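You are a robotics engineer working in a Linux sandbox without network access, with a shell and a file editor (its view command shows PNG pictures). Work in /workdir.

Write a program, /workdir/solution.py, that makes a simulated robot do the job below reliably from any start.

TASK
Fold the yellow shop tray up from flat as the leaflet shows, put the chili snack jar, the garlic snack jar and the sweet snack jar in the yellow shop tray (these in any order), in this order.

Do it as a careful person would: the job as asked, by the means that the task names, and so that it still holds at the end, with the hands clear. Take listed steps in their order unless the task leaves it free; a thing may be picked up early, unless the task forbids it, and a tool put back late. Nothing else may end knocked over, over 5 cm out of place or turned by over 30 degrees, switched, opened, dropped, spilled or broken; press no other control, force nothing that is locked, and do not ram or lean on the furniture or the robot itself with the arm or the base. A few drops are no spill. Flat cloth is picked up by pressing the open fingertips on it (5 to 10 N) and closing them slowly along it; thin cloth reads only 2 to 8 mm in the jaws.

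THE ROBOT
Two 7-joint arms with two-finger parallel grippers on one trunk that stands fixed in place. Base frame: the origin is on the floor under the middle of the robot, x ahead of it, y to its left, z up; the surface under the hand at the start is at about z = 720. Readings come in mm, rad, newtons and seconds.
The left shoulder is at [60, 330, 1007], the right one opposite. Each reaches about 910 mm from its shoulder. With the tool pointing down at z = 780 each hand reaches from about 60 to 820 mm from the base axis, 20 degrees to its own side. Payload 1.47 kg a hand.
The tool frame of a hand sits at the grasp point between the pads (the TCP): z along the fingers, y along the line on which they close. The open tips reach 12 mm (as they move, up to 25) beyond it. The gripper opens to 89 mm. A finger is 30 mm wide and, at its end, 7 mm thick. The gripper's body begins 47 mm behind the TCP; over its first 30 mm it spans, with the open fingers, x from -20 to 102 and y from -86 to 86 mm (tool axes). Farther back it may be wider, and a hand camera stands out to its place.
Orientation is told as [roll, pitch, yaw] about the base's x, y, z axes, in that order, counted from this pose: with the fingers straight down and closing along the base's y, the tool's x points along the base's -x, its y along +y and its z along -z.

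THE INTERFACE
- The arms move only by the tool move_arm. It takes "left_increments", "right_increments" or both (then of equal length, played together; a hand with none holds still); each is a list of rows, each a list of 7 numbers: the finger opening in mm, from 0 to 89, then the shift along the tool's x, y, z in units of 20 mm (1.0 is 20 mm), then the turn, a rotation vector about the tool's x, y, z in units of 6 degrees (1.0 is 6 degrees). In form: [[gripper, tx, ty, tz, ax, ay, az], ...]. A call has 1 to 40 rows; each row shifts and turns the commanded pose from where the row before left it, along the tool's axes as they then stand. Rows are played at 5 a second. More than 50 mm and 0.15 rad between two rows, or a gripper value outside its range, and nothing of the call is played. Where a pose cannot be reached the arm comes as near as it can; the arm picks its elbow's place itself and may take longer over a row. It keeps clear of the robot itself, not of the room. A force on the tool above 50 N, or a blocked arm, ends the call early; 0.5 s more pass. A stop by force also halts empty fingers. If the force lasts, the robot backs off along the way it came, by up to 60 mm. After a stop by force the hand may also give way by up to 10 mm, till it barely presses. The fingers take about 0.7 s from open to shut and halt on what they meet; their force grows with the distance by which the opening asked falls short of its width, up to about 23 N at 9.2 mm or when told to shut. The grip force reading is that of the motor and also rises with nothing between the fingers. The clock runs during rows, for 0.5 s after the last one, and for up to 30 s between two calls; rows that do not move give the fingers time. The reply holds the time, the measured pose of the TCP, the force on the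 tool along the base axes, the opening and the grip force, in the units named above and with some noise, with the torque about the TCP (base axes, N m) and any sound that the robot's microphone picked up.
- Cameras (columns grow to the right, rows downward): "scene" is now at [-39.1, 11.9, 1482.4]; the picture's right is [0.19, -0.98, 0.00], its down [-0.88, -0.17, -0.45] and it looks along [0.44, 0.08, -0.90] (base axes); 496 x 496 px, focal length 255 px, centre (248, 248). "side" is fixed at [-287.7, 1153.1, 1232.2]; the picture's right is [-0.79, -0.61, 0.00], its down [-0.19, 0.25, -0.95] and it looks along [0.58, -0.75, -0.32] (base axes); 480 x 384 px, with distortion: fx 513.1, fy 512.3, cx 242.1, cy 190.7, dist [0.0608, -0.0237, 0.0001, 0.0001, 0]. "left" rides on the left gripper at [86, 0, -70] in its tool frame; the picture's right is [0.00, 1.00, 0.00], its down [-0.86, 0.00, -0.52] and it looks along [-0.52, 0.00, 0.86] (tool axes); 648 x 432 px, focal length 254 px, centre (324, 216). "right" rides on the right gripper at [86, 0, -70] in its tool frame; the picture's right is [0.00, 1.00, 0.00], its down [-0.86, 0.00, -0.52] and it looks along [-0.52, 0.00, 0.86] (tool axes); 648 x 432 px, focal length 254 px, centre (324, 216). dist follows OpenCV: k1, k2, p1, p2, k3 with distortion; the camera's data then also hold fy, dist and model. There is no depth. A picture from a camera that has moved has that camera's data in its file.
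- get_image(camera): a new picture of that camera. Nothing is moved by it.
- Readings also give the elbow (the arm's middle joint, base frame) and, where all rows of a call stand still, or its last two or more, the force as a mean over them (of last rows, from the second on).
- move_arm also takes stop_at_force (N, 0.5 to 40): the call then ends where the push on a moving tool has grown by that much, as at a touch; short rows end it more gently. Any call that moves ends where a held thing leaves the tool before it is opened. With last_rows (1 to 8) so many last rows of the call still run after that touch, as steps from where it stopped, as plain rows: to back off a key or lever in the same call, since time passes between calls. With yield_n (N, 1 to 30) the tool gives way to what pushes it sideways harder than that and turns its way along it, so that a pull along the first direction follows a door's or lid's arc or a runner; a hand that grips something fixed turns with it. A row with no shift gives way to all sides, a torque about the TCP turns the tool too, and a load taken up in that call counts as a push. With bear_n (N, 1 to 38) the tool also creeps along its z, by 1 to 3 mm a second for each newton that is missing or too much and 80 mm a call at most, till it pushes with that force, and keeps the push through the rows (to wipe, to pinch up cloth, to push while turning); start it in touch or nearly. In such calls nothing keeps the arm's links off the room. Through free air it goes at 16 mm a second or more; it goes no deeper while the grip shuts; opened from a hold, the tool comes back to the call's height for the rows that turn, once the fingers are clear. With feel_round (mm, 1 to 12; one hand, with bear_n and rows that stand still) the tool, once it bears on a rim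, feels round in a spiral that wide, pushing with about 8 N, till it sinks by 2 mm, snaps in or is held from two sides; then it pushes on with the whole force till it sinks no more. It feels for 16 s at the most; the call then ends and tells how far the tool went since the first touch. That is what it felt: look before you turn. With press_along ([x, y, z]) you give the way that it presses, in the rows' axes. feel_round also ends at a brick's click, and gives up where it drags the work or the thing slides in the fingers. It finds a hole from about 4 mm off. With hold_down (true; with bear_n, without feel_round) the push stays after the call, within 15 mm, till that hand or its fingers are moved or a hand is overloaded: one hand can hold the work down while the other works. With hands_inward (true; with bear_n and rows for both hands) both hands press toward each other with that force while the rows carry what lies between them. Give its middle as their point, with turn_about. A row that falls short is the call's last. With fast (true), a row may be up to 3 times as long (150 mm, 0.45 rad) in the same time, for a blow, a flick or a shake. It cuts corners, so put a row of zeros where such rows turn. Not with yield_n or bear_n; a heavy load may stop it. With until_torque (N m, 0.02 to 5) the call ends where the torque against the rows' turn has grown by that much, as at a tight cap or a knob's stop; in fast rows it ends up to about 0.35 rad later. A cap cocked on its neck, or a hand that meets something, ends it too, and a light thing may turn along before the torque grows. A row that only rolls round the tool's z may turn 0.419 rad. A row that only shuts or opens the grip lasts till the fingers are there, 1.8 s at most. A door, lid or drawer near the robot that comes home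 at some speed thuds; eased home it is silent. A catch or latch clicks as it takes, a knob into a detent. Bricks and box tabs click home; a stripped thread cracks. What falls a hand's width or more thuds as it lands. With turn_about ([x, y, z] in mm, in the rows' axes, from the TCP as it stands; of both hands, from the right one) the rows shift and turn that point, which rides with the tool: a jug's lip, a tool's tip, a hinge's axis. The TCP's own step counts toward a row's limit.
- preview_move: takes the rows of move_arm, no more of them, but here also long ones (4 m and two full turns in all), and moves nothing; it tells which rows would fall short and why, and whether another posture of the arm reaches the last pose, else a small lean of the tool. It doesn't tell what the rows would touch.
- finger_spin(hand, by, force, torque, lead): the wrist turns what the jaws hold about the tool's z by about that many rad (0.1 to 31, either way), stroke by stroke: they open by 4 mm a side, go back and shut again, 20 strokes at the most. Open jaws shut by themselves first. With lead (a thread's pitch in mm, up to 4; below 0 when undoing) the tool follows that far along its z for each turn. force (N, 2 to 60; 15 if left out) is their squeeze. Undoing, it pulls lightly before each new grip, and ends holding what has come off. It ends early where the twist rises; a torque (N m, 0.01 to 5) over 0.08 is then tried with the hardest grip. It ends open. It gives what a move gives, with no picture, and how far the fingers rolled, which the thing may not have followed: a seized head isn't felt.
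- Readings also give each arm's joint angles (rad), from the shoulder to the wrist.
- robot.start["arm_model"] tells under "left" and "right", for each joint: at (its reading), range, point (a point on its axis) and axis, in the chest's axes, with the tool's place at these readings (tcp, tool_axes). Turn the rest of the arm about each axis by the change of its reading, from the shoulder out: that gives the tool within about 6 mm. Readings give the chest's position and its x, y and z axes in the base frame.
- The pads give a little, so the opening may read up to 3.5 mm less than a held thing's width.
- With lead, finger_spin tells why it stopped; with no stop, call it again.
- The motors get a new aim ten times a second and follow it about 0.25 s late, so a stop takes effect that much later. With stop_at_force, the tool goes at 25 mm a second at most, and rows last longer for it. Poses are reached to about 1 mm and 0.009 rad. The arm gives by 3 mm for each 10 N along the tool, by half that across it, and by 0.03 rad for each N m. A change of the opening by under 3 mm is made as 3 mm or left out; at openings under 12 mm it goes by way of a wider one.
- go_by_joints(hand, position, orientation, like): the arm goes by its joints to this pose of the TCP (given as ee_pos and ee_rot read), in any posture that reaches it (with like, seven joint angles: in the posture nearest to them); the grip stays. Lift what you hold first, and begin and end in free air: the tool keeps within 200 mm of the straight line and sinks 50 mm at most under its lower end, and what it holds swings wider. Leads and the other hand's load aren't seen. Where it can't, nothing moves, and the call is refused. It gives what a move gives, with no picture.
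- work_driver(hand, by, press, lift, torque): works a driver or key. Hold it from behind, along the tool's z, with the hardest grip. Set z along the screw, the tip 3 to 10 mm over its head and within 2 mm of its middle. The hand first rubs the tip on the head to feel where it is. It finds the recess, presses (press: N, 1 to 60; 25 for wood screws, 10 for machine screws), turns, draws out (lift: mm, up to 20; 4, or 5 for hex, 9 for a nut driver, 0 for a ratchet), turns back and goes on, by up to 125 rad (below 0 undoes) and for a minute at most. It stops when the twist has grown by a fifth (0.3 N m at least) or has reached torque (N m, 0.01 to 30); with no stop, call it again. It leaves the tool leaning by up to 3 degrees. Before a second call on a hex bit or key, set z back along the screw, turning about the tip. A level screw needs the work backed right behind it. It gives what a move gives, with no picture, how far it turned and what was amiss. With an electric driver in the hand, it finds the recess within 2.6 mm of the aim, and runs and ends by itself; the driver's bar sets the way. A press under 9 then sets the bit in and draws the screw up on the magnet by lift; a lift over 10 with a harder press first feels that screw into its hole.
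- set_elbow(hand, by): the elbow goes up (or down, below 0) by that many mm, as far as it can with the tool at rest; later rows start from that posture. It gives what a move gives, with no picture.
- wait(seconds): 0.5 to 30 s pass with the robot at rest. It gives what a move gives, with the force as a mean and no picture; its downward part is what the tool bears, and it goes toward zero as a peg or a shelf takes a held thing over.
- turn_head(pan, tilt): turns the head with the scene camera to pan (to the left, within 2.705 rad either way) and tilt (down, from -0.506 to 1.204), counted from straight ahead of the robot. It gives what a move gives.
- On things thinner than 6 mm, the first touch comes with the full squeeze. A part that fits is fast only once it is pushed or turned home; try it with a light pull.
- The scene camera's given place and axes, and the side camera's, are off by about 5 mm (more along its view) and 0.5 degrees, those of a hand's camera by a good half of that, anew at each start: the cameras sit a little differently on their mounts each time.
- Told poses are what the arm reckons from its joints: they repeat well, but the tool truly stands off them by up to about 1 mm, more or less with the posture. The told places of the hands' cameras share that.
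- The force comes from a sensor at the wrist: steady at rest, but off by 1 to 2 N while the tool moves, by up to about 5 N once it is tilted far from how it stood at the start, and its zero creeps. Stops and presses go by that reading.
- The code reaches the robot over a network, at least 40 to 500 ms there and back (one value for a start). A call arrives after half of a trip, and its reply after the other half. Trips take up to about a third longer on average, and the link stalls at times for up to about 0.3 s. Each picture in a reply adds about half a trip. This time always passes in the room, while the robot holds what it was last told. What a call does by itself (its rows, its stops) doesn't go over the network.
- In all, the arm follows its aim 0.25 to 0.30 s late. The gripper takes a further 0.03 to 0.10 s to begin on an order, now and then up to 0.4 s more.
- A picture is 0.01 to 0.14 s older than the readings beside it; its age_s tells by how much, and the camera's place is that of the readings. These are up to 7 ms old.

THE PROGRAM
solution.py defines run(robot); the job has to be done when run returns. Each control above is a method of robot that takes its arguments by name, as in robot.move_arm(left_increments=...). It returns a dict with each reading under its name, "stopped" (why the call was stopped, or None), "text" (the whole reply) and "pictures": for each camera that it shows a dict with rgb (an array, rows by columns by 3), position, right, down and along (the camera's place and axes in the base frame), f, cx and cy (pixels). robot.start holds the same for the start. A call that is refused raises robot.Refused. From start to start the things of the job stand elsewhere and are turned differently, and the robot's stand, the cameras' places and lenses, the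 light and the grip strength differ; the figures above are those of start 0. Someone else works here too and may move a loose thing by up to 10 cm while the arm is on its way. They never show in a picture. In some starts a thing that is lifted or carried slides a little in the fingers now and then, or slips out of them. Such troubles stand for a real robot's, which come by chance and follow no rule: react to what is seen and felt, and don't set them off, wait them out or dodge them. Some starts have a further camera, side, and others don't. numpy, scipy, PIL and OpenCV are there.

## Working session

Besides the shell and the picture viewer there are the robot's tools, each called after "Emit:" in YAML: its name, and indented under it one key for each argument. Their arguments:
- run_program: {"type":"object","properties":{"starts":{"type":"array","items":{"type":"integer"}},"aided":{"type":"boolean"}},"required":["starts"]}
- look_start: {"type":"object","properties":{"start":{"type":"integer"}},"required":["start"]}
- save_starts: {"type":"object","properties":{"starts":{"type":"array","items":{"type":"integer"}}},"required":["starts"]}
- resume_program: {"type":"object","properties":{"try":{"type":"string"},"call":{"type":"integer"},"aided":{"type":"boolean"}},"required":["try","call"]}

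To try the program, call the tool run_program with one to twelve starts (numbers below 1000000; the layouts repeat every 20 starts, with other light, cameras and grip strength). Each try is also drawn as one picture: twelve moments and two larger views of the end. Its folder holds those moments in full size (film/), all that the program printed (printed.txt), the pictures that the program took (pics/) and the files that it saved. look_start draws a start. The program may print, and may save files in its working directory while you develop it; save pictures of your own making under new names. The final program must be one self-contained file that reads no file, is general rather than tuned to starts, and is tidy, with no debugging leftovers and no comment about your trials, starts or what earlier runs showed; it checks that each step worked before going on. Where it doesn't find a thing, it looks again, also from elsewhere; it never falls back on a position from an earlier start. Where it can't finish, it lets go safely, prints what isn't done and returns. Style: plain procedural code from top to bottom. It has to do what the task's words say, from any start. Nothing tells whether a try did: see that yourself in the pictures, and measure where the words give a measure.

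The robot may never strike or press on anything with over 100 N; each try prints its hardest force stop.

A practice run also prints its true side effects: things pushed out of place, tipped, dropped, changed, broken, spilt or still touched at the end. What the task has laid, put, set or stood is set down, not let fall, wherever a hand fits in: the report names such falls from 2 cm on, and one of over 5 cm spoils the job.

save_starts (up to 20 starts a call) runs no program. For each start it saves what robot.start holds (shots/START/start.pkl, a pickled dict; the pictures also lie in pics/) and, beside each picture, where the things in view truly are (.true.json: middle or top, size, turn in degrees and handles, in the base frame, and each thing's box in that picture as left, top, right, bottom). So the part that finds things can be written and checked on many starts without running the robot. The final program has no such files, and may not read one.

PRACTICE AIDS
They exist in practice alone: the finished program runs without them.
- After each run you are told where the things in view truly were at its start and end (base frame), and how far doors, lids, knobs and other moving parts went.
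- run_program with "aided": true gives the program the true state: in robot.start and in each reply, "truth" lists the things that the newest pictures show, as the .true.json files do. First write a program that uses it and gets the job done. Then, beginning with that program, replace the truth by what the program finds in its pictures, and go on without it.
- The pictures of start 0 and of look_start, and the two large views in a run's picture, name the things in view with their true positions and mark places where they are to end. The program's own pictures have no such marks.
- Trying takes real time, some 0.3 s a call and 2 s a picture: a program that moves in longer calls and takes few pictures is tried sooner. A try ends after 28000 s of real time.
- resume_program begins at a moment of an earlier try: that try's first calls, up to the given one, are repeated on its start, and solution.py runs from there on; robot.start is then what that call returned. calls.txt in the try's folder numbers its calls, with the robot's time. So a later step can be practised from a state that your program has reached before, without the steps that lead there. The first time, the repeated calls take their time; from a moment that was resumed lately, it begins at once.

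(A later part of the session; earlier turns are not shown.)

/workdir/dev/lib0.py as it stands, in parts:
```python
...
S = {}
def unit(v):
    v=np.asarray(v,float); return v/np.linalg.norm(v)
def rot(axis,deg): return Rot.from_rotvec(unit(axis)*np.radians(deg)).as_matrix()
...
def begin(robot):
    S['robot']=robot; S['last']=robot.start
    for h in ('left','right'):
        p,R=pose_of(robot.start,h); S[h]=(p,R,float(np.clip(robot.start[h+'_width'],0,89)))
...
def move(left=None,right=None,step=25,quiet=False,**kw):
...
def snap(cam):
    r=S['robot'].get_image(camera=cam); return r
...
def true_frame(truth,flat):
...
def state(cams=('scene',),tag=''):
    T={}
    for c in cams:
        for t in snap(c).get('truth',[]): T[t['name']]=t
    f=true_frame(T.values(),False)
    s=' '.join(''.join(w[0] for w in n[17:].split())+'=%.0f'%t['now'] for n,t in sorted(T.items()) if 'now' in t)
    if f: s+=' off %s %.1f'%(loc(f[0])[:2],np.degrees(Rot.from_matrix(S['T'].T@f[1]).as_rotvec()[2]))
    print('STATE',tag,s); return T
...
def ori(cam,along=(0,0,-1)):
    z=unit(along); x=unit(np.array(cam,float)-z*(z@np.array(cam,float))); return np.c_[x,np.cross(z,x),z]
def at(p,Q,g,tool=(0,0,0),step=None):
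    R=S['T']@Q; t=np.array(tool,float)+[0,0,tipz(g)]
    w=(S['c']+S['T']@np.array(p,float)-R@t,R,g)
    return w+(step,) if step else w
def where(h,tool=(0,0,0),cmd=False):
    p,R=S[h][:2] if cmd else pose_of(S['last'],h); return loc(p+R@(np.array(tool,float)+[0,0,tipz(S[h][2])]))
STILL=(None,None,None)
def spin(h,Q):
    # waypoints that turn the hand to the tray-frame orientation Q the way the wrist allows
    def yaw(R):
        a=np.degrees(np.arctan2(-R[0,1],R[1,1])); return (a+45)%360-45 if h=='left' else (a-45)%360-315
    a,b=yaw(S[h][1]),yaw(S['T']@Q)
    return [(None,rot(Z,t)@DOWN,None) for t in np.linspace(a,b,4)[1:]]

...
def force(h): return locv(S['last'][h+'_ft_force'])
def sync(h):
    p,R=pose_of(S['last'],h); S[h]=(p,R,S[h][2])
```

Emit:
run_program:
  starts: [1]
  aided: true

```text
start 1: the program ran to its end; ended at 31 s after 20 calls; force stops 0; side effects: shop tray is still touched; shop tray left roll is still touched; shop tray left inner is still touched; picture: runs/005_start1/film.png
truly, at the start (base frame, mm): yellow shop tray middle [503.0, 183.0, 721.0], turned -84.0 degrees; chili snack jar middle [553.0, -129.0, 758.0], turned -83.0 degrees; yellow shop tray inside top [507.0, 183.0, 723.0], turned -84.0 degrees; garlic snack jar middle [466.0, -139.0, 758.0], turned -83.0 degrees; sweet snack jar middle [378.0, -150.0, 758.0], turned -83.0 degrees; jar board middle [466.0, -139.0, 726.0], turned -83.0 degrees; yellow shop tray right inner wall middle [522.0, -11.0, 721.0], turned to -0.0 degrees (shut 90.0, open 0.0); yellow shop tray right wall top middle [519.0, 19.0, 721.0], turned to -0.0 degrees (shut 90.0, open 0.0); yellow shop tray front wall middle [421.0, 175.0, 721.0], turned to -0.0 degrees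 (shut 90.0, open 0.0); yellow shop tray right front ear middle [435.0, 46.0, 721.0], turned to 0.0 degrees (shut 90.0, open 0.0); yellow shop tray left front ear middle [409.0, 304.0, 721.0], turned to -0.0 degrees (shut 90.0, open 0.0); yellow shop tray right outer wall middle [516.0, 48.0, 721.0], turned to 0.0 degrees (shut 90.0, open 0.0); yellow shop tray left outer wall middle [490.0, 317.0, 721.0], turned to 0.0 degrees (shut 90.0, open 0.0); yellow shop tray left wall top middle [487.0, 347.0, 721.0], turned to -0.0 degrees (shut 90.0, open 0.0); yellow shop tray back wall middle [586.0, 191.0, 721.0], turned to -0.0 degrees (shut 90.0, open 0.0); yellow shop tray left inner wall middle [485.0, 376.0, 721.0], turned to -0.0 degrees (shut 90.0, open 0.0)
truly, at the end (base frame, mm): yellow shop tray middle [506.0, 183.0, 721.0], turned -84.0 degrees; chili snack jar middle [553.0, -129.0, 758.0], turned -83.0 degrees; yellow shop tray inside top [510.0, 183.0, 723.0], turned -84.0 degrees; garlic snack jar middle [466.0, -139.0, 758.0], turned -83.0 degrees; sweet snack jar middle [378.0, -150.0, 758.0], turned -83.0 degrees; yellow shop tray left outer wall middle [492.0, 317.0, 721.0], turned to -0.0 degrees (shut 90.0, open 0.0); yellow shop tray left wall top middle [489.0, 347.0, 721.0], turned to -0.0 degrees (shut 90.0, open 0.0); yellow shop tray front wall middle [423.0, 174.0, 721.0], turned to -0.0 degrees (shut 90.0, open 0.0); yellow shop tray left inner wall middle [486.0, 376.0, 721.0], turned to 0.1 degrees (shut 90.0, open 0.0); yellow shop tray left back ear middle [574.0, 320.0, 722.0], turned to 0.0 degrees (shut 90.0, open 0.0); yellow shop tray left front ear middle [411.0, 303.0, 722.0], turned to 0.0 degrees (shut 90.0, open 0.0); yellow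 shop tray right front ear middle [438.0, 45.0, 722.0], turned to 0.0 degrees (shut 90.0, open 0.0); yellow shop tray right outer wall middle [520.0, 48.0, 722.0], turned to 0.0 degrees (shut 90.0, open 0.0); yellow shop tray back wall middle [589.0, 191.0, 722.0], turned to 0.0 degrees (shut 90.0, open 0.0); yellow shop tray right wall top middle [523.0, 19.0, 722.0], turned to -0.0 degrees (shut 90.0, open 0.0); yellow shop tray right inner wall middle [526.0, -10.0, 722.0], turned to -0.0 degrees (shut 90.0, open 0.0)
truly, parts that move: yellow shop tray right inner wall turns from 90 (shut) to 0 (open) degrees: -0 at the start, -0 to -0 on the way, -0 at the end; yellow shop tray right wall top turns from 90 (shut) to 0 (open) degrees: -0 at the start, -0 to -0 on the way, -0 at the end; yellow shop tray front wall turns from 90 (shut) to 0 (open) degrees: -0 at the start, -0 to 0.2 on the way, -0 at the end; yellow shop tray right front ear turns from 90 (shut) to 0 (open) degrees: 0 at the start, 0 to 0 on the way, 0 at the end; yellow shop tray left front ear turns from 90 (shut) to 0 (open) degrees: -0 at the start, -0 to -0 on the way, 0 at the end; yellow shop tray right outer wall turns from 90 (shut) to 0 (open) degrees: 0 at the start, 0 to 0 on the way, 0 at the end; yellow shop tray left outer wall turns from 90 (shut) to 0 (open) degrees: 0 at the start, 0 to 0 on the way, -0 at the end; yellow shop tray left wall top turns from 90 (shut) to 0 (open) degrees: -0 at the start, -0 to -0 on the way, -0 at the end
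 t=13.7 l p [-120.     1.3   14.5] err [ 0.5  0.8 -9.9] rot 0.4 F [-1.4 -7.8 20.9] w 89.2  
-118 tip [  50.2 -118.3    1. ] cmd [  50.  -118.     0.6] F [ 0.2  0.1 -0.1] L [-1.5 -7.9 21. ]
-114 tip [  49.9 -114.2    0.4] cmd [  50.  -114.     0.6] F [ 0.3 -0.  -0.1] L [-1.4 -7.6 20.9]
-112 tip [  50.3 -111.4    1. ] cmd [  50.  -112.     0.6] F [ 0.1  0.2 -0.1] L [-1.6 -7.7 20.8]
-111 tip [  50.3 -111.2    0.3] cmd [  50.  -111.     0.6] F [ 0.1 -0.7  0.2] L [-1.5 -7.5 20.7]
-110 tip [  50.4 -110.     0.2] cmd [  50.  -110.     0.6] F [ 1.5 -2.1  0.1] L [-1.1 -6.1 19.8]
-109.3 tip [  50.3 -109.6    0.4] cmd [  50.  -109.3    0.6] F [ 0.5 -1.7 -0.3] L [-1.1 -5.8 19.6]
-108.6 tip [  50.4 -109.2    0.7] cmd [  50.  -108.6    0.6] F [ 0.4 -1.8  0.1] L [-1.  -5.6 19.5]
-108 tip [  50.5 -108.9    0.8] cmd [  50.  -108.     0.6] F [ 0.3 -2.   0. ] L [-1.1 -5.3 19.2]
STATE  bw=0 fw=0 lbe=0 lfe=0 liw=0 low=-0 lwt=-0 rfe=0 riw=-0 row=0 rwt=-0 off [0.2 2.7] 0.4
2 tip [  49.9 -107.6    2.9] cmd [  50.  -108.     2.4] F [ 0.2 -0.1  0. ] L [-1.1 -5.2 19.2]
STATE 2 bw=0 fw=-0 lbe=0 lfe=0 liw=0 low=-0 lwt=-0 rfe=0 riw=-0 row=0 rwt=-0 off [0.2 2.7] 0.4
4 tip [  49.9 -107.8    3.9] cmd [  50.  -107.9    4.2] F [0.4 0.1 0. ] L [-1.1 -5.1 19.2]
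STATE 4 bw=0 fw=-0 lbe=0 lfe=0 liw=0 low=-0 lwt=-0 rfe=0 riw=-0 row=0 rwt=-0 off [0.2 2.7] 0.4
10 tip [  50.4 -107.     9.8] cmd [  50.  -107.2    9.5] F [ 0.3  0.1 -0.1] L [-1.1 -5.  19.1]
STATE 10 bw=0 fw=-0 lbe=0 lfe=0 liw=0 low=-0 lwt=-0 rfe=0 riw=-0 row=0 rwt=-0 off [0.2 2.7] 0.4
```

```bash
cd /workdir; cat >> dev/lib0.py <<'E'
def toolv(h,d): return list(map(float,S[h][1].T@S['T']@unit(d)))
def shift(h,d,step=None):
    w=(S[h][0]+S['T']@np.array(d,float),None,None)
    return w+(step,) if step else w
def reframe(T):
    f=true_frame(T.values(),False)
    if f: S['c'],S['T']=f
E
cat > dev/e5.py <<'E'
def run(robot):
    begin(robot)
    S['c'],S['T']=true_frame(robot.start['truth'],True)
    QH=ori(Y); h='left'
    move(left=spin('left',ori(-X)),right=spin('right',QH),quiet=True)
    move(right=[at([120,0,8],QH,89)],left=[at([-30,-118,60],ori(-X),0)],quiet=True)
    sync('left');sync('right')
    r=move(right=[at([120,0,2],QH,89,step=3),at([121.5,-3,-5],QH,89,step=2),STILL,STILL])
    def rep(tag): print(tag,'tip',np.round(where(h,tool),2),'F',force(h),'H',force('right'))
    for name,Q,g,tool,F in (('outer',rot(X,-2)@ori(-X),0,(0,4,0),5),('outer',rot(X,8)@ori(-X),0,(0,4,0),5),('inner',rot(X,3)@ori(-X),89,(0,-44.5,0),3),('inner',rot(X,3)@ori(-X),89,(0,-44.5,0),5),('narrow',ori(Y),0,(15,0,0),5)):
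        if name=='narrow': u=-70
        else: u=-30
        move(left=[at([u,-118,30],Q,g,tool)],quiet=True)
        move(left=[at([u,-115,4],Q,g,tool,10),STILL],quiet=True); sync(h)
        move(left=[at([u,-112,0.7],Q,g,tool,2),STILL],quiet=True)
        move(left=[STILL]*6,bear_n=F,press_along=toolv(h,Y),quiet=True); rep(name)
        for d in (1.5,3,6):
            move(left=[shift(h,[0,0,d],0.75),STILL,STILL],bear_n=F,press_along=toolv(h,Y),quiet=True); rep(name)
            T=state(('scene',))
            if d==3 and T.get('yellow shop tray front wall',{'now':9})['now']<1: break
        move(left=[shift(h,[0,-10,0])],quiet=True); sync(h); state()
E
cat dev/lib0.py dev/e5.py > solution.py
```

```text
(no output)
```

Emit:
run_program:
  starts: [1]
  aided: true

```text
start 1: the program ran to its end; ended at 76 s after 59 calls; force stops 0; side effects: shop tray is still touched; shop tray right roll is still touched; shop tray right inner is still touched; picture: runs/006_start1/film.png
truly, at the start (base frame, mm): yellow shop tray middle [503.0, 183.0, 721.0], turned -84.0 degrees; chili snack jar middle [553.0, -129.0, 758.0], turned -83.0 degrees; yellow shop tray inside top [507.0, 183.0, 723.0], turned -84.0 degrees; garlic snack jar middle [466.0, -139.0, 758.0], turned -83.0 degrees; sweet snack jar middle [378.0, -150.0, 758.0], turned -83.0 degrees; jar board middle [466.0, -139.0, 726.0], turned -83.0 degrees; yellow shop tray right inner wall middle [522.0, -11.0, 721.0], turned to -0.0 degrees (shut 90.0, open 0.0); yellow shop tray right wall top middle [519.0, 19.0, 721.0], turned to -0.0 degrees (shut 90.0, open 0.0); yellow shop tray front wall middle [421.0, 175.0, 721.0], turned to -0.0 degrees (shut 90.0, open 0.0); yellow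 shop tray right front ear middle [435.0, 46.0, 721.0], turned to 0.0 degrees (shut 90.0, open 0.0); yellow shop tray left front ear middle [409.0, 304.0, 721.0], turned to -0.0 degrees (shut 90.0, open 0.0); yellow shop tray right outer wall middle [516.0, 48.0, 721.0], turned to 0.0 degrees (shut 90.0, open 0.0); yellow shop tray left outer wall middle [490.0, 317.0, 721.0], turned to 0.0 degrees (shut 90.0, open 0.0); yellow shop tray left wall top middle [487.0, 347.0, 721.0], turned to -0.0 degrees (shut 90.0, open 0.0); yellow shop tray back wall middle [586.0, 191.0, 721.0], turned to -0.0 degrees (shut 90.0, open 0.0); yellow shop tray left inner wall middle [485.0, 376.0, 721.0], turned to -0.0 degrees (shut 90.0, open 0.0)
truly, at the end (base frame, mm): yellow shop tray middle [517.0, 183.0, 721.0], turned -89.0 degrees; chili snack jar middle [553.0, -129.0, 758.0], turned -83.0 degrees; yellow shop tray inside top [521.0, 183.0, 723.0], turned -89.0 degrees; garlic snack jar middle [466.0, -139.0, 758.0], turned -83.0 degrees; sweet snack jar middle [378.0, -150.0, 758.0], turned -83.0 degrees; yellow shop tray right outer wall middle [520.0, 48.0, 721.0], turned to -0.0 degrees (shut 90.0, open 0.0); yellow shop tray right wall top middle [520.0, 18.0, 721.0], turned to -0.0 degrees (shut 90.0, open 0.0); yellow shop tray right inner wall middle [521.0, -11.0, 722.0], turned to 0.1 degrees (shut 90.0, open 0.0); yellow shop tray front wall middle [433.0, 181.0, 722.0], turned to 1.1 degrees (shut 90.0, open 0.0); yellow shop tray right front ear middle [438.0, 51.0, 722.0], turned to 0.0 degrees (shut 90.0, open 0.0); yellow shop tray left front ear middle [432.0, 311.0, 722.0], turned to 0.0 degrees (shut 90.0, open 0.0); yellow shop tray right back ear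 middle [601.0, 55.0, 722.0], turned to 0.1 degrees (shut 90.0, open 0.0); yellow shop tray left outer wall middle [513.0, 318.0, 722.0], turned to 0.0 degrees (shut 90.0, open 0.0); yellow shop tray back wall middle [600.0, 185.0, 722.0], turned to 0.0 degrees (shut 90.0, open 0.0); yellow shop tray left wall top middle [513.0, 348.0, 722.0], turned to -0.0 degrees (shut 90.0, open 0.0); yellow shop tray left inner wall middle [512.0, 377.0, 722.0], turned to -0.0 degrees (shut 90.0, open 0.0)
truly, parts that move: yellow shop tray right inner wall turns from 90 (shut) to 0 (open) degrees: -0 at the start, -0 to 0.1 on the way, 0.1 at the end; yellow shop tray right wall top turns from 90 (shut) to 0 (open) degrees: -0 at the start, -0 to -0 on the way, -0 at the end; yellow shop tray front wall turns from 90 (shut) to 0 (open) degrees: -0 at the start, -0 to 3.3 on the way, 1.1 at the end; yellow shop tray right front ear turns from 90 (shut) to 0 (open) degrees: 0 at the start, 0 to 0 on the way, 0 at the end; yellow shop tray left front ear turns from 90 (shut) to 0 (open) degrees: -0 at the start, -0 to -0 on the way, 0 at the end; yellow shop tray right outer wall turns from 90 (shut) to 0 (open) degrees: 0 at the start, 0 to 0 on the way, -0 at the end; yellow shop tray left outer wall turns from 90 (shut) to 0 (open) degrees: 0 at the start, 0 to 0 on the way, 0 at the end; yellow shop tray left wall top turns from 90 (shut) to 0 (open) degrees: -0 at the start, -0 to -0 on the way, -0 at the end
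rfe=0 riw=0 row=-0 rwt=-0 off [-0.1  0.1] 0.0
outer tip [ -30.  -109.1    2.1] F [-1.5 -4.9  8.1] H [ 1.   0.1 10.3]
outer tip [ -29.2 -106.4    3.1] F [-0.1 -0.1  2.5] H [ 1.3 -0.4 10.5]
STATE  bw=-0 fw=-0 lfe=0 liw=0 low=0 lwt=-0 rbe=0 rfe=0 riw=0 row=-0 rwt=-0 off [-0.1  0.1] 0.0
outer tip [-29.9 -97.5   5.1] F [-0.3 -0.1  0.5] H [ 1.   0.  10.3]
STATE  bw=-0 fw=-0 lfe=0 liw=-0 low=0 lwt=-0 rbe=0 rfe=0 riw=0 row=-0 rwt=-0 off [-0.1  0.3] 0.0
STATE  bw=-0 fw=-0 lfe=0 liw=-0 low=0 lwt=-0 rbe=0 rfe=0 riw=0 row=-0 rwt=-0 off [-0.1  0.3] 0.0
inner tip [ -30.3 -107.7    0.5] F [-1.1 -2.7  1.4] H [ 0.6  0.3 10.3]
inner tip [ -30.4 -107.3    2. ] F [-1.5 -2.5  0.1] H [ 0.6  0.5 10.3]
STATE  bw=0 fw=2 lfe=0 liw=-0 low=0 lwt=-0 rbe=0 rfe=0 riw=0 row=-0 rwt=-0 off [-0.1  1.7] -0.3
inner tip [ -29.9 -105.4    5.2] F [-0.3  0.   0.3] H [ 0.7  0.5 10.4]
STATE  bw=0 fw=1 lfe=0 liw=-0 low=0 lwt=-0 rbe=0 rfe=0 riw=0 row=-0 rwt=-0 off [-0.1  2.1] -0.5
inner tip [-29.8 -93.   10.6] F [-0.2  0.   0.1] H [ 1.   0.6 10.4]
STATE  bw=0 fw=1 lbe=0 lfe=0 low=0 lwt=-0 rbe=0 rfe=0 riw=0 row=-0 rwt=-0 off [-0.1  2.1] -0.5
STATE  bw=0 fw=1 lbe=0 lfe=0 low=0 lwt=-0 rbe=0 rfe=0 riw=0 row=-0 rwt=-0 off [-0.1  2.1] -0.5
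inner tip [ -31.1 -105.4    0.6] F [-1.  -3.7  0.5] H [ 0.7  1.  10.4]
inner tip [ -31.6 -103.2    1.7] F [-1.9 -2.7  0.2] H [ 1.   1.6 10. ]
STATE  bw=0 fw=2 lfe=0 liw=-0 low=0 lwt=-0 rbe=0 rfe=0 riw=0 row=-0 rwt=-0 off [0.2 5.3] -1.6
inner tip [ -31.3 -101.6    3.6] F [-1.7 -3.4 -1.1] H [1.  1.6 9.9]
STATE  bw=0 fw=3 lfe=0 liw=-0 low=0 lwt=-0 rbe=0 rfe=0 riw=0 row=-0 rwt=-0 off [0.4 7.1] -2.2
inner tip [-30.5 -83.9  10.9] F [-0.  -0.1  0.3] H [1.1 1.7 9.8]
STATE  bw=0 fw=1 lbe=0 lfe=0 low=0 lwt=-0 rbe=0 rfe=0 riw=0 row=-0 rwt=-0 off [0.4 7.5] -2.4
STATE  bw=0 fw=1 lbe=0 lfe=0 low=0 lwt=-0 rbe=0 rfe=0 riw=0 row=-0 rwt=-0 off [0.4 7.5] -2.4
narrow tip [-69.6 -99.6   1. ] F [0.  0.  0.2] H [0.9 1.6 9.6]
narrow tip [-70.5 -96.6   1.3] F [-0.9 -2.9  0. ] H [1.2 1.6 9.5]
STATE  bw=0 fw=1 lfe=0 liw=-0 low=0 lwt=-0 rbe=0 rfe=0 riw=0 row=-0 rwt=-0 off [0.6 9.5] -2.8
narrow tip [-70.3 -92.1   4.5] F [-1.2 -2.6 -1. ] H [1.  1.8 9.6]
STATE  bw=0 fw=2 lfe=0 liw=-0 low=0 lwt=-0 rbe=0 rfe=0 riw=0 row=0 rwt=-0 off [ 1.3 12.4] -4.0
narrow tip [-69.4 -73.2  12. ] F [-0.1  0.1  0.3] H [1.2 1.8 9.5]
STATE  bw=0 fw=1 lfe=0 liw=-0 low=0 lwt=-0 rbe=0 rfe=0 riw=0 row=-0 rwt=-0 off [ 1.2 13.2] -4.2
STATE  bw=0 fw=1 lfe=0 liw=-0 low=0 lwt=-0 rbe=0 rfe=0 riw=0 row=-0 rwt=-0 off [ 1.2 13.2] -4.2
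```

```bash
cd /workdir; head -9 runs/006_start1/printed.txt; ls runs/006_start1/film
```

```text
 t=14.3 r p [119.4   0.   15.3] err [-2.1  3.   8.3] rot 0.4 F [ 1.1 -0.4 10.7] w 89.2  
outer tip [ -30.2 -108.3    2.3] F [-1.  -3.9  7.1] H [ 0.9 -0.2 10.2]
outer tip [ -30.7 -104.8    2.9] F [ 0.6 -1.6  3.2] H [ 1.2 -0.4 10.5]
STATE  bw=-0 fw=-0 lfe=0 liw=-0 low=0 lwt=-0 rbe=0 rfe=0 riw=0 row=-0 rwt=-0 off [-0.1  0.1] 0.0
outer tip [-30.7 -94.2   4.8] F [ 0.   0.3 -0.5] H [ 1.1 -0.7 11. ]
STATE  bw=-0 fw=-0 lfe=0 liw=-0 low=-0 lwt=-0 rbe=0 rfe=0 riw=0 row=-0 rwt=-0 off [-0.1  0.1] 0.0
STATE  bw=-0 fw=-0 lfe=0 liw=0 low=-0 lwt=-0 rbe=0 rfe=0 riw=0 row=-0 rwt=-0 off [-0.1  0.1] 0.0
outer tip [ -30.  -109.1    2.1] F [-1.5 -4.9  8.1] H [ 1.   0.1 10.3]
outer tip [ -29.2 -106.4    3.1] F [-0.1 -0.1  2.5] H [ 1.3 -0.4 10.5]
00_0s.png
01_14s.png
02_23s.png
03_30s.png
04_34s.png
05_42s.png
06_47s.png
07_55s.png
08_60s.png
09_67s.png
10_75s.png
11_76s.png
```

View /workdir/runs/006_start1/film.png

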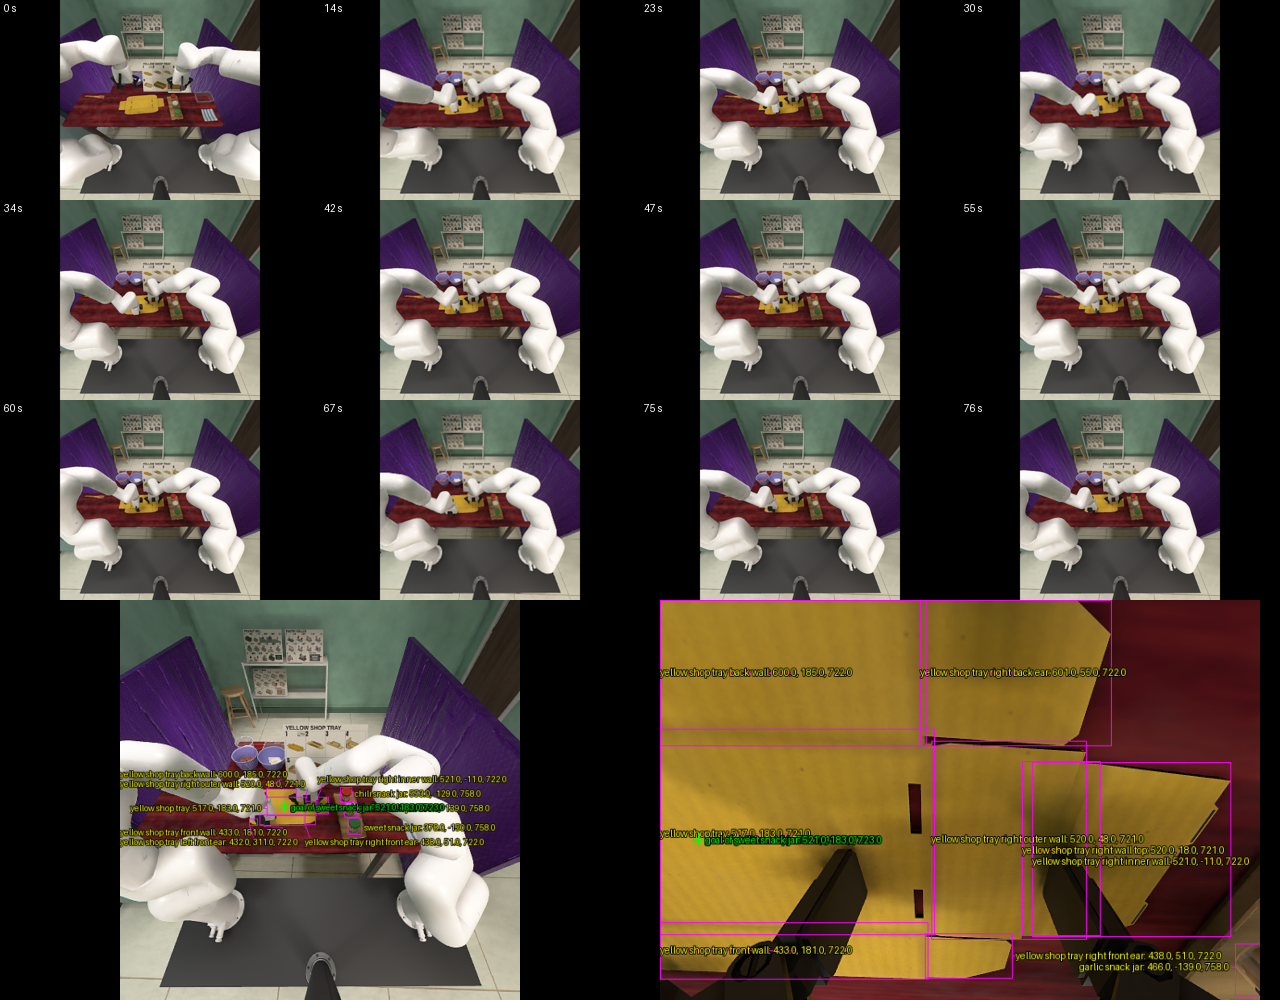

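```bash
cd /workdir; cat >> dev/lib0.py <<'E'
def hold(h,p,Q,g,N):
    move(**{h:[at([p[0],p[1],8],Q,g)]},quiet=True); sync(h)
    move(**{h:[at([p[0],p[1],3-0.3*N],Q,g,step=3),STILL,STILL]},quiet=True)
    for i in range(4):
        f=force(h); depth=where(h)[2]-where(h,cmd=True)[2]
        print('hold',f,depth)
        if abs(f[2]-N)<3 and np.hypot(*f[:2])<2: break
        move(**{h:[shift(h,[.3*f[0],.3*f[1],-(N-f[2])*depth/max(f[2],3)],4),STILL,STILL]},quiet=True)
E
cat > dev/e6.py <<'E'
def run(robot):
    begin(robot)
    S['c'],S['T']=true_frame(robot.start['truth'],True)
    QH=ori(Y); h='left'
    move(left=spin('left',ori(-X)),right=spin('right',QH),quiet=True)
    move(right=[at([120,0,30],QH,89)],left=[at([-30,-118,60],ori(-X),50)],quiet=True)
    hold('right',(120,0),QH,89,30)
    def rep(tag): print(tag,'tip',np.round(where(h,tool),2),'F',force(h)-f0,'H',force('right'))
    g=50; Q=rot(X,5)@ori(-X); tool=(0,-g/2,0); u=-20; F=5
    move(left=[at([u,-116,4],Q,g,tool,15),STILL,STILL],quiet=True); sync(h); f0=force(h)
    move(left=[at([u,-112,0.7],Q,g,tool,2),STILL],quiet=True)
    move(left=[STILL]*6,bear_n=F,press_along=toolv(h,Y),quiet=True); rep('touch')
    p0=where(h,tool)
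    move(left=[shift(h,[0,53*(1-np.cos(a)),53*np.sin(a)]) for a in np.radians([1,3,6,9,12,15,18,21,24,27,30])]+[STILL]*2,bear_n=F,press_along=toolv(h,Y),quiet=True); rep('30')
    T=state(('scene','left'))
    move(left=[shift(h,[0,-14,0])],quiet=True); sync(h); T=state(('scene','left'))
    if T['yellow shop tray front wall']['now']<5: return
    Q=rot(X,25)@ori(-X)
    move(left=[at([u,-114,4],Q,g,tool)],quiet=True)
    tool=(0,-g/2,-8)
    def edge(a): a=np.radians(a); return [u,-56.5-53*np.cos(a)-1.5*np.sin(a),1.5+53*np.sin(a)-1.5*np.cos(a)]
    for tgt in (60,90,105,120):
        now=T['yellow shop tray front wall']['now']
        move(left=[at(edge(a),Q,g,tool) for a in np.linspace(max(now,12),tgt,10)]+[STILL]*3,quiet=True); rep(tgt); state(('left',))
        move(left=[shift(h,[0,-25,-10],8),STILL,STILL],quiet=True); rep('free'); T=state(('scene','left'))
    robot.wait(seconds=15); state(('left',))
E
cat dev/lib0.py dev/e6.py > solution.py
```

```text
(no output)
```

Emit:
run_program:
  starts: [1]
  aided: true

```text
start 1: the program ran to its end; ended at 30 s after 17 calls; force stops 0; side effects: shop tray is still touched; shop tray right roll is still touched; shop tray right inner is still touched; picture: runs/007_start1/film.png
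truly, at the start (base frame, mm): yellow shop tray middle [503.0, 183.0, 721.0], turned -84.0 degrees; chili snack jar middle [553.0, -129.0, 758.0], turned -83.0 degrees; yellow shop tray inside top [507.0, 183.0, 723.0], turned -84.0 degrees; garlic snack jar middle [466.0, -139.0, 758.0], turned -83.0 degrees; sweet snack jar middle [378.0, -150.0, 758.0], turned -83.0 degrees; jar board middle [466.0, -139.0, 726.0], turned -83.0 degrees; yellow shop tray right inner wall middle [522.0, -11.0, 721.0], turned to -0.0 degrees (shut 90.0, open 0.0); yellow shop tray right wall top middle [519.0, 19.0, 721.0], turned to -0.0 degrees (shut 90.0, open 0.0); yellow shop tray front wall middle [421.0, 175.0, 721.0], turned to -0.0 degrees (shut 90.0, open 0.0); yellow shop tray right front ear middle [435.0, 46.0, 721.0], turned to 0.0 degrees (shut 90.0, open 0.0); yellow shop tray left front ear middle [409.0, 304.0, 721.0], turned to -0.0 degrees (shut 90.0, open 0.0); yellow shop tray right outer wall middle [516.0, 48.0, 721.0], turned to 0.0 degrees (shut 90.0, open 0.0); yellow shop tray left outer wall middle [490.0, 317.0, 721.0], turned to 0.0 degrees (shut 90.0, open 0.0); yellow shop tray left wall top middle [487.0, 347.0, 721.0], turned to -0.0 degrees (shut 90.0, open 0.0); yellow shop tray back wall middle [586.0, 191.0, 721.0], turned to -0.0 degrees (shut 90.0, open 0.0); yellow shop tray left inner wall middle [485.0, 376.0, 721.0], turned to -0.0 degrees (shut 90.0, open 0.0)
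truly, at the end (base frame, mm): yellow shop tray middle [506.0, 184.0, 721.0], turned -85.0 degrees; chili snack jar middle [553.0, -129.0, 758.0], turned -83.0 degrees; yellow shop tray inside top [509.0, 184.0, 723.0], turned -85.0 degrees; garlic snack jar middle [466.0, -139.0, 758.0], turned -83.0 degrees; sweet snack jar middle [378.0, -150.0, 758.0], turned -83.0 degrees; yellow shop tray right outer wall middle [518.0, 50.0, 721.0], turned to -0.0 degrees (shut 90.0, open 0.0); yellow shop tray right wall top middle [521.0, 20.0, 721.0], turned to -0.0 degrees (shut 90.0, open 0.0); yellow shop tray front wall middle [423.0, 176.0, 722.0], turned to 0.7 degrees (shut 90.0, open 0.0); yellow shop tray right inner wall middle [524.0, -9.0, 721.0], turned to 0.0 degrees (shut 90.0, open 0.0); yellow shop tray right front ear middle [436.0, 47.0, 722.0], turned to 0.0 degrees (shut 90.0, open 0.0); yellow shop tray right back ear middle [599.0, 63.0, 722.0], turned to 0.0 degrees (shut 90.0, open 0.0); yellow shop tray left front ear middle [412.0, 305.0, 722.0], turned to 0.0 degrees (shut 90.0, open 0.0); yellow shop tray back wall middle [588.0, 192.0, 722.0], turned to 0.0 degrees (shut 90.0, open 0.0); yellow shop tray left outer wall middle [493.0, 318.0, 722.0], turned to 0.0 degrees (shut 90.0, open 0.0); yellow shop tray left wall top middle [490.0, 348.0, 722.0], turned to -0.0 degrees (shut 90.0, open 0.0); yellow shop tray left inner wall middle [487.0, 377.0, 722.0], turned to -0.0 degrees (shut 90.0, open 0.0)
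truly, parts that move: yellow shop tray right inner wall turns from 90 (shut) to 0 (open) degrees: -0 at the start, -0 to -0 on the way, 0 at the end; yellow shop tray right wall top turns from 90 (shut) to 0 (open) degrees: -0 at the start, -0 to -0 on the way, -0 at the end; yellow shop tray front wall turns from 90 (shut) to 0 (open) degrees: -0 at the start, -0 to 0.7 on the way, 0.7 at the end; yellow shop tray right front ear turns from 90 (shut) to 0 (open) degrees: 0 at the start, 0 to 0 on the way, 0 at the end; yellow shop tray left front ear turns from 90 (shut) to 0 (open) degrees: -0 at the start, -0 to -0 on the way, 0 at the end; yellow shop tray right outer wall turns from 90 (shut) to 0 (open) degrees: 0 at the start, 0 to 0 on the way, -0 at the end; yellow shop tray left outer wall turns from 90 (shut) to 0 (open) degrees: 0 at the start, 0 to 0 on the way, 0 at the end; yellow shop tray left wall top turns from 90 (shut) to 0 (open) degrees: -0 at the start, -0 to -0 on the way, -0 at the end
hold [ 3.4 -4.9 14. ] 9.031341676625402
hold [ 6.4 -9.1 29.3] 18.553192189999322
hold [ 3.4 -4.3 27.2] 19.09650834631816
hold [ 3.2 -3.9 29.5] 21.262708379098854
touch tip [ -19.6 -106.7    0.7] F [ 1.1 -4.5  1.6] H [ 1.8 -0.7 28.9]
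30 tip [-19.3 -81.8  27.1] F [-0.2  0.  -0.4] H [ 2.  -1.1 29.2]
STATE  bw=0 fw=1 lbe=0 lfe=0 low=0 lwt=-0 rbe=0 rfe=0 riw=0 row=-0 rwt=-0 off [-1.1  2.4] -0.1
STATE  bw=0 fw=1 lfe=0 liw=-0 low=0 lwt=-0 rbe=0 rfe=0 riw=0 row=-0 rwt=-0 off [-1.1  2.4] -0.1
```

```bash
cd /workdir; cat runs/007_start1/calls.txt | head -12; sed -i "s/'=%.0f'%t\['now'\] for n,t in sorted(T.items()) if 'now' in t)/'=%.1f'%t['now'] for n,t in sorted(T.items()) if abs(t.get('now',0))>.15)/" dev/lib0.py
cat > dev/e7.py <<'E'
def run(robot):
    begin(robot)
    S['c'],S['T']=true_frame(snap('scene')['truth'],True)
    h='left'
    def rep(tag): print(tag,'tip',np.round(where(h,tool),2),'F',force(h)-f0,end=' ')
    for g,tilt,F in ((89,2.3,3),(89,2.3,1.5)):
        Q=rot(X,tilt)@ori(-X); tool=(0,-g/2,0); u=-20
        move(left=[at([u,-116,4],Q,g,tool,15),STILL,STILL,STILL],quiet=True); sync(h); f0=force(h)
        move(left=[at([u,-111,0.5],Q,g,tool,2),STILL,STILL],quiet=True); rep('free'); print()
        for i in range(10):
            move(left=[shift(h,[0,1,0]),STILL,STILL],quiet=True); rep('in'); print()
            if (force(h)-f0)[1]<-F: break
        snap('left')
        for i in range(9):
            move(left=[shift(h,[0,0.1,1]),STILL,STILL],quiet=True); rep('up'); T=state(('left',))
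            if (force(h)-f0)[1]>-.4: break
        move(left=[shift(h,[0,-10,0])],quiet=True); sync(h); T=state(('scene',)); reframe(T)
E
cat dev/lib0.py dev/e7.py > solution.py
```

```text
1 8.4 s move_arm
2 12.0 s move_arm
3 12.9 s move_arm
4 15.0 s move_arm
5 16.6 s move_arm
6 17.8 s move_arm
7 19.0 s move_arm
8 20.2 s move_arm
9 22.3 s move_arm
10 23.7 s move_arm
11 25.5 s move_arm
12 28.7 s move_arm
```

Emit:
resume_program:
  try: "007_start1"
  call: 9
  aided: true

```text
start 1: the program ran to its end; ended at 57 s after 42 calls; force stops 0; side effects: shop tray is still touched; shop tray right roll is still touched; shop tray right inner is still touched; picture: runs/008_start1/film.png
truly, at the start (base frame, mm): yellow shop tray middle [503.0, 183.0, 721.0], turned -84.0 degrees; chili snack jar middle [553.0, -129.0, 758.0], turned -83.0 degrees; yellow shop tray inside top [507.0, 183.0, 723.0], turned -84.0 degrees; garlic snack jar middle [466.0, -139.0, 758.0], turned -83.0 degrees; sweet snack jar middle [378.0, -150.0, 758.0], turned -83.0 degrees; jar board middle [466.0, -139.0, 726.0], turned -83.0 degrees; yellow shop tray right inner wall middle [522.0, -11.0, 721.0], turned to -0.0 degrees (shut 90.0, open 0.0); yellow shop tray right wall top middle [519.0, 19.0, 721.0], turned to -0.0 degrees (shut 90.0, open 0.0); yellow shop tray front wall middle [421.0, 175.0, 721.0], turned to -0.0 degrees (shut 90.0, open 0.0); yellow shop tray right front ear middle [435.0, 46.0, 721.0], turned to 0.0 degrees (shut 90.0, open 0.0); yellow shop tray left front ear middle [409.0, 304.0, 721.0], turned to -0.0 degrees (shut 90.0, open 0.0); yellow shop tray right outer wall middle [516.0, 48.0, 721.0], turned to 0.0 degrees (shut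 90.0, open 0.0); yellow shop tray left outer wall middle [490.0, 317.0, 721.0], turned to 0.0 degrees (shut 90.0, open 0.0); yellow shop tray left wall top middle [487.0, 347.0, 721.0], turned to -0.0 degrees (shut 90.0, open 0.0); yellow shop tray back wall middle [586.0, 191.0, 721.0], turned to -0.0 degrees (shut 90.0, open 0.0); yellow shop tray left inner wall middle [485.0, 376.0, 721.0], turned to -0.0 degrees (shut 90.0, open 0.0)
truly, at the end (base frame, mm): yellow shop tray middle [505.0, 184.0, 721.0], turned -85.0 degrees; chili snack jar middle [553.0, -129.0, 758.0], turned -83.0 degrees; yellow shop tray inside top [509.0, 184.0, 723.0], turned -85.0 degrees; garlic snack jar middle [466.0, -139.0, 758.0], turned -83.0 degrees; sweet snack jar middle [378.0, -150.0, 758.0], turned -83.0 degrees; yellow shop tray right outer wall middle [518.0, 50.0, 721.0], turned to -0.0 degrees (shut 90.0, open 0.0); yellow shop tray front wall middle [423.0, 176.0, 722.0], turned to 0.9 degrees (shut 90.0, open 0.0); yellow shop tray right wall top middle [521.0, 20.0, 721.0], turned to -0.0 degrees (shut 90.0, open 0.0); yellow shop tray right inner wall middle [524.0, -9.0, 721.0], turned to 0.1 degrees (shut 90.0, open 0.0); yellow shop tray right front ear middle [436.0, 47.0, 722.0], turned to 0.0 degrees (shut 90.0, open 0.0); yellow shop tray right back ear middle [599.0, 63.0, 721.0], turned to 0.0 degrees (shut 90.0, open 0.0); yellow shop tray left front ear middle [412.0, 305.0, 722.0], turned to 0.0 degrees (shut 90.0, open 0.0); yellow shop tray left outer wall middle [493.0, 318.0, 722.0], turned to 0.0 degrees (shut 90.0, open 0.0); yellow shop tray back wall middle [588.0, 192.0, 722.0], turned to -0.0 degrees (shut 90.0, open 0.0); yellow shop tray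 left wall top middle [490.0, 348.0, 722.0], turned to -0.0 degrees (shut 90.0, open 0.0); yellow shop tray left inner wall middle [487.0, 377.0, 722.0], turned to -0.0 degrees (shut 90.0, open 0.0)
truly, parts that move: yellow shop tray right inner wall turns from 90 (shut) to 0 (open) degrees: -0 at the start, -0 to 0.1 on the way, 0.1 at the end; yellow shop tray right wall top turns from 90 (shut) to 0 (open) degrees: -0 at the start, -0 to -0 on the way, -0 at the end; yellow shop tray front wall turns from 90 (shut) to 0 (open) degrees: -0 at the start, -0 to 4.4 on the way, 0.9 at the end; yellow shop tray right front ear turns from 90 (shut) to 0 (open) degrees: 0 at the start, 0 to 0 on the way, 0 at the end; yellow shop tray left front ear turns from 90 (shut) to 0 (open) degrees: -0 at the start, -0 to -0 on the way, 0 at the end; yellow shop tray right outer wall turns from 90 (shut) to 0 (open) degrees: 0 at the start, 0 to 0 on the way, -0 at the end; yellow shop tray left outer wall turns from 90 (shut) to 0 (open) degrees: 0 at the start, 0 to 0 on the way, 0 at the end; yellow shop tray left wall top turns from 90 (shut) to 0 (open) degrees: -0 at the start, -0 to -0 on the way, -0 at the end
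free tip [ -20.2 -110.6    1.5] F [-0.1 -0.1 -0.2] 
in tip [ -20.3 -110.7    1.5] F [-0.  -0.1 -0.2] 
in tip [ -19.8 -109.2    1. ] F [-0.2 -1.  -0.6] 
in tip [ -19.9 -109.2    1.1] F [-0.4 -2.6 -0.7] 
in tip [ -19.9 -109.     1. ] F [-0.8 -4.1  0.2] 
up tip [ -19.9 -109.     1.5] F [-0.7 -4.2 -0.7] STATE  fw=0.5 off [-0.   0.1] -0.1
up tip [ -20.1 -109.     2.4] F [-0.8 -5.2 -1.1] STATE  fw=1.8 off [-0.   0.1] -0.1
up tip [ -20.1 -108.8    3.5] F [-1.5 -4.3 -1.6] STATE  fw=3.2 off [0.  0.3] -0.1
up tip [ -20.2 -108.8    4. ] F [-1.  -3.6 -1.6] STATE  fw=3.3 off [0.  0.3] -0.1
up tip [ -20.2 -109.     5. ] F [-1.  -3.4 -1.6] STATE  fw=4.4 off [0.  0.3] -0.1
up tip [ -19.6 -106.9    7. ] F [-0.1  0.  -0.2] STATE  fw=0.8 off [0.  0.3] -0.1
STATE  fw=0.8 off [0.  0.3] -0.1
free tip [ -21.  -110.3    0.6] F [-0.2 -0.1  0.6] 
in tip [ -20.6 -109.7    0.8] F [-0.  -0.2  0. ] 
in tip [ -20.7 -109.3    0.9] F [-0.5 -1.3 -0.1] 
in tip [ -20.6 -109.2    0.3] F [-0.6 -3.7  0.8] 
up tip [ -20.6 -109.2    0.5] F [-0.6 -3.3 -0.8] STATE  fw=0.7 off [0. 0.] 0.0
up tip [ -20.7 -109.2    1.9] F [-0.5 -3.4 -0.4] STATE  fw=2.1 off [0. 0.] 0.0
up tip [ -20.8 -109.2    2. ] F [-0.5 -3.1 -1.3] STATE  fw=2.2 off [0. 0.] 0.0
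up tip [ -21.  -109.2    3. ] F [-0.3 -3.  -1.5] STATE  fw=3.3 off [0. 0.] 0.0
up tip [ -20.8 -109.     4. ] F [-0.3 -3.1 -1.7] STATE  fw=4.0 off [0. 0.] 0.0
up tip [ -20.3 -107.5    6.7] F [-0.1 -0.3 -0.2] STATE  fw=0.9 off [0. 0.] 0.0
STATE  fw=0.9 off [0. 0.] 0.0
```

```bash
cd /workdir; cat > dev/e8.py <<'E'
def run(robot):
    begin(robot)
    S['c'],S['T']=true_frame(robot.start['truth'],True)
    QH=ori(Y); h='left'
    move(left=spin('left',ori(-X)),right=spin('right',QH),quiet=True)
    def rep(tag): print(tag,'tip',np.round(where(h,tool),2),'F',force(h)-f0,'H',force('right'),S['last'][h+'_width'],S['last'][h+'_gripper_force'])
    u=0
    def wp(phi,g,gap=0,dz=0):
        a=np.radians(phi); B=np.array([u,-56.5-(53+gap)*np.cos(a)-1.3*np.sin(a),1.5+53*np.sin(a)-1.3*np.cos(a)])
        t=np.degrees(np.arcsin((B[2]-3.2)/(g+4*(B[2]>3.2))))
        return at(B+[0,0,dz],rot(X,-t)@ori(-X),g,(0,-g/2,0))
    move(left=[wp(0,82,4,40)],quiet=True)
    move(left=[wp(0,82,4,3),STILL,STILL],quiet=True); sync(h); f0=force(h); tool=(0,-41,0)
    move(left=[wp(0,82,4,-6)+(3,),STILL,STILL],quiet=True); rep('down')
    move(left=[wp(0,76,0,-6),wp(0,73,0,-6),STILL,STILL],quiet=True); tool=(0,-36.5,0); rep('shut'); state(('left',))
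    move(left=[wp(a,g,0,-6) for a,g in ((2,73),(4,70),(7,70),(10,70),(13,67))]+[STILL]*2,quiet=True); tool=(0,-33.5,0); rep('13'); state(('left',))
    move(left=[wp(a,g,0,-6) for a,g in ((16,67),(20,64),(24,64),(28,61),(32,61),(36,58),(40,58))]+[STILL]*2,quiet=True); tool=(0,-29,0); rep('40'); state(('left','scene'))
    p,R,g=S[h]
    move(left=[(p-R[:,1]*8,R,74),STILL,(p-R[:,1]*8+[0,0,60],R,74)],quiet=True)
    T=state(('left','scene')); reframe(T)
    if T['yellow shop tray front wall']['now']<5: return
    g=50; u=-30; Q=rot(X,25)@ori(-X); tool=(0,-g/2,0)
    move(right=[at([120,0,30],QH,89)],left=[at([u,-118,60],Q,g,tool)],quiet=True)
    hold('right',(120,0),QH,89,18)
    move(left=[at([u,-116,4],Q,g,tool),STILL,STILL],quiet=True); f0=force(h)
    tool=(0,-g/2,-8)
    def edge(a): a=np.radians(a); return [u,-56.5-53*np.cos(a)-1.5*np.sin(a),1.5+53*np.sin(a)-1.5*np.cos(a)]
    for tgt in (60,90,105,120):
        now=T['yellow shop tray front wall']['now']
        move(left=[at(edge(a),Q,g,tool) for a in np.linspace(max(now,12),tgt,10)]+[STILL]*3,quiet=True); rep(tgt); state(('left',))
        move(left=[shift(h,[0,-35,-10],8),STILL,STILL],quiet=True); T=state(('scene','left'))
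    robot.wait(seconds=15); state(('left',))
E
cat dev/lib0.py dev/e8.py > solution.py
```

```text
(no output)
```

Emit:
run_program:
  starts: [1]
  aided: true

```text
start 1: the program ran to its end; ended at 23 s after 14 calls; force stops 0; side effects: none; picture: runs/009_start1/film.png
truly, at the start (base frame, mm): yellow shop tray middle [503.0, 183.0, 721.0], turned -84.0 degrees; chili snack jar middle [553.0, -129.0, 758.0], turned -83.0 degrees; yellow shop tray inside top [507.0, 183.0, 723.0], turned -84.0 degrees; garlic snack jar middle [466.0, -139.0, 758.0], turned -83.0 degrees; sweet snack jar middle [378.0, -150.0, 758.0], turned -83.0 degrees; jar board middle [466.0, -139.0, 726.0], turned -83.0 degrees; yellow shop tray right inner wall middle [522.0, -11.0, 721.0], turned to -0.0 degrees (shut 90.0, open 0.0); yellow shop tray right wall top middle [519.0, 19.0, 721.0], turned to -0.0 degrees (shut 90.0, open 0.0); yellow shop tray front wall middle [421.0, 175.0, 721.0], turned to -0.0 degrees (shut 90.0, open 0.0); yellow shop tray right front ear middle [435.0, 46.0, 721.0], turned to 0.0 degrees (shut 90.0, open 0.0); yellow shop tray left front ear middle [409.0, 304.0, 721.0], turned to -0.0 degrees (shut 90.0, open 0.0); yellow shop tray right outer wall middle [516.0, 48.0, 721.0], turned to 0.0 degrees (shut 90.0, open 0.0); yellow shop tray left outer wall middle [490.0, 317.0, 721.0], turned to 0.0 degrees (shut 90.0, open 0.0); yellow shop tray left wall top middle [487.0, 347.0, 721.0], turned to -0.0 degrees (shut 90.0, open 0.0); yellow shop tray back wall middle [586.0, 191.0, 721.0], turned to -0.0 degrees (shut 90.0, open 0.0); yellow shop tray left inner wall middle [485.0, 376.0, 721.0], turned to -0.0 degrees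 (shut 90.0, open 0.0)
truly, at the end (base frame, mm): yellow shop tray middle [502.0, 182.0, 721.0], turned -84.0 degrees; chili snack jar middle [553.0, -129.0, 758.0], turned -83.0 degrees; yellow shop tray inside top [506.0, 182.0, 723.0], turned -84.0 degrees; garlic snack jar middle [466.0, -139.0, 758.0], turned -83.0 degrees; sweet snack jar middle [378.0, -150.0, 758.0], turned -83.0 degrees; yellow shop tray front wall middle [420.0, 174.0, 722.0], turned to 0.6 degrees (shut 90.0, open 0.0); yellow shop tray left front ear middle [408.0, 303.0, 722.0], turned to 0.0 degrees (shut 90.0, open 0.0); yellow shop tray right front ear middle [434.0, 45.0, 722.0], turned to 0.0 degrees (shut 90.0, open 0.0); yellow shop tray back wall middle [585.0, 190.0, 722.0], turned to 0.0 degrees (shut 90.0, open 0.0); yellow shop tray left outer wall middle [489.0, 316.0, 722.0], turned to 0.0 degrees (shut 90.0, open 0.0); yellow shop tray right outer wall middle [516.0, 48.0, 722.0], turned to 0.0 degrees (shut 90.0, open 0.0); yellow shop tray left wall top middle [486.0, 346.0, 722.0], turned to 0.0 degrees (shut 90.0, open 0.0); yellow shop tray right wall top middle [519.0, 18.0, 722.0], turned to 0.0 degrees (shut 90.0, open 0.0); yellow shop tray left back ear middle [571.0, 319.0, 722.0], turned to 0.0 degrees (shut 90.0, open 0.0); yellow shop tray right back ear middle [597.0, 61.0, 722.0], turned to 0.0 degrees (shut 90.0, open 0.0); yellow shop tray left inner wall middle [483.0, 375.0, 722.0], turned to 0.0 degrees (shut 90.0, open 0.0)
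truly, parts that move: yellow shop tray right inner wall turns from 90 (shut) to 0 (open) degrees: -0 at the start, -0 to -0 on the way, 0 at the end; yellow shop tray right wall top turns from 90 (shut) to 0 (open) degrees: -0 at the start, -0 to -0 on the way, 0 at the end; yellow shop tray front wall turns from 90 (shut) to 0 (open) degrees: -0 at the start, -0 to 0.6 on the way, 0.6 at the end; yellow shop tray right front ear turns from 90 (shut) to 0 (open) degrees: 0 at the start, 0 to 0 on the way, 0 at the end; yellow shop tray left front ear turns from 90 (shut) to 0 (open) degrees: -0 at the start, -0 to -0 on the way, 0 at the end; yellow shop tray right outer wall turns from 90 (shut) to 0 (open) degrees: 0 at the start, 0 to 0 on the way, 0 at the end; yellow shop tray left outer wall turns from 90 (shut) to 0 (open) degrees: 0 at the start, 0 to 0 on the way, 0 at the end; yellow shop tray left wall top turns from 90 (shut) to 0 (open) degrees: -0 at the start, -0 to -0 on the way, 0 at the end
down tip [   0.1 -112.7   -0.5] F [-2.7 -2.3 12.5] H [ 0.2 -0.  -0.2] 84.0 5.6
shut tip [   0.5 -110.1   -0.3] F [-3.6 -4.5 16.1] H [ 0.3  0.1 -0.2] 74.8 8.9
STATE   off [ 0.4 -1.8] 0.0
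13 tip [   1.3 -104.2   10.4] F [ 0.1 -0.3  1.6] H [ 0.4 -0.  -0.3] 66.8 0.1
STATE  fw=0.6 off [0.4 0.6] 0.2
40 tip [  1.2 -93.3  33.7] F [1.8 2.2 1.6] H [ 0.3  0.1 -0.1] 58.5 0.2
STATE  fw=0.6 off [ 0.5 -2.8] 0.5
STATE  fw=0.6 off [ 0.6 -1. ] 0.1
```

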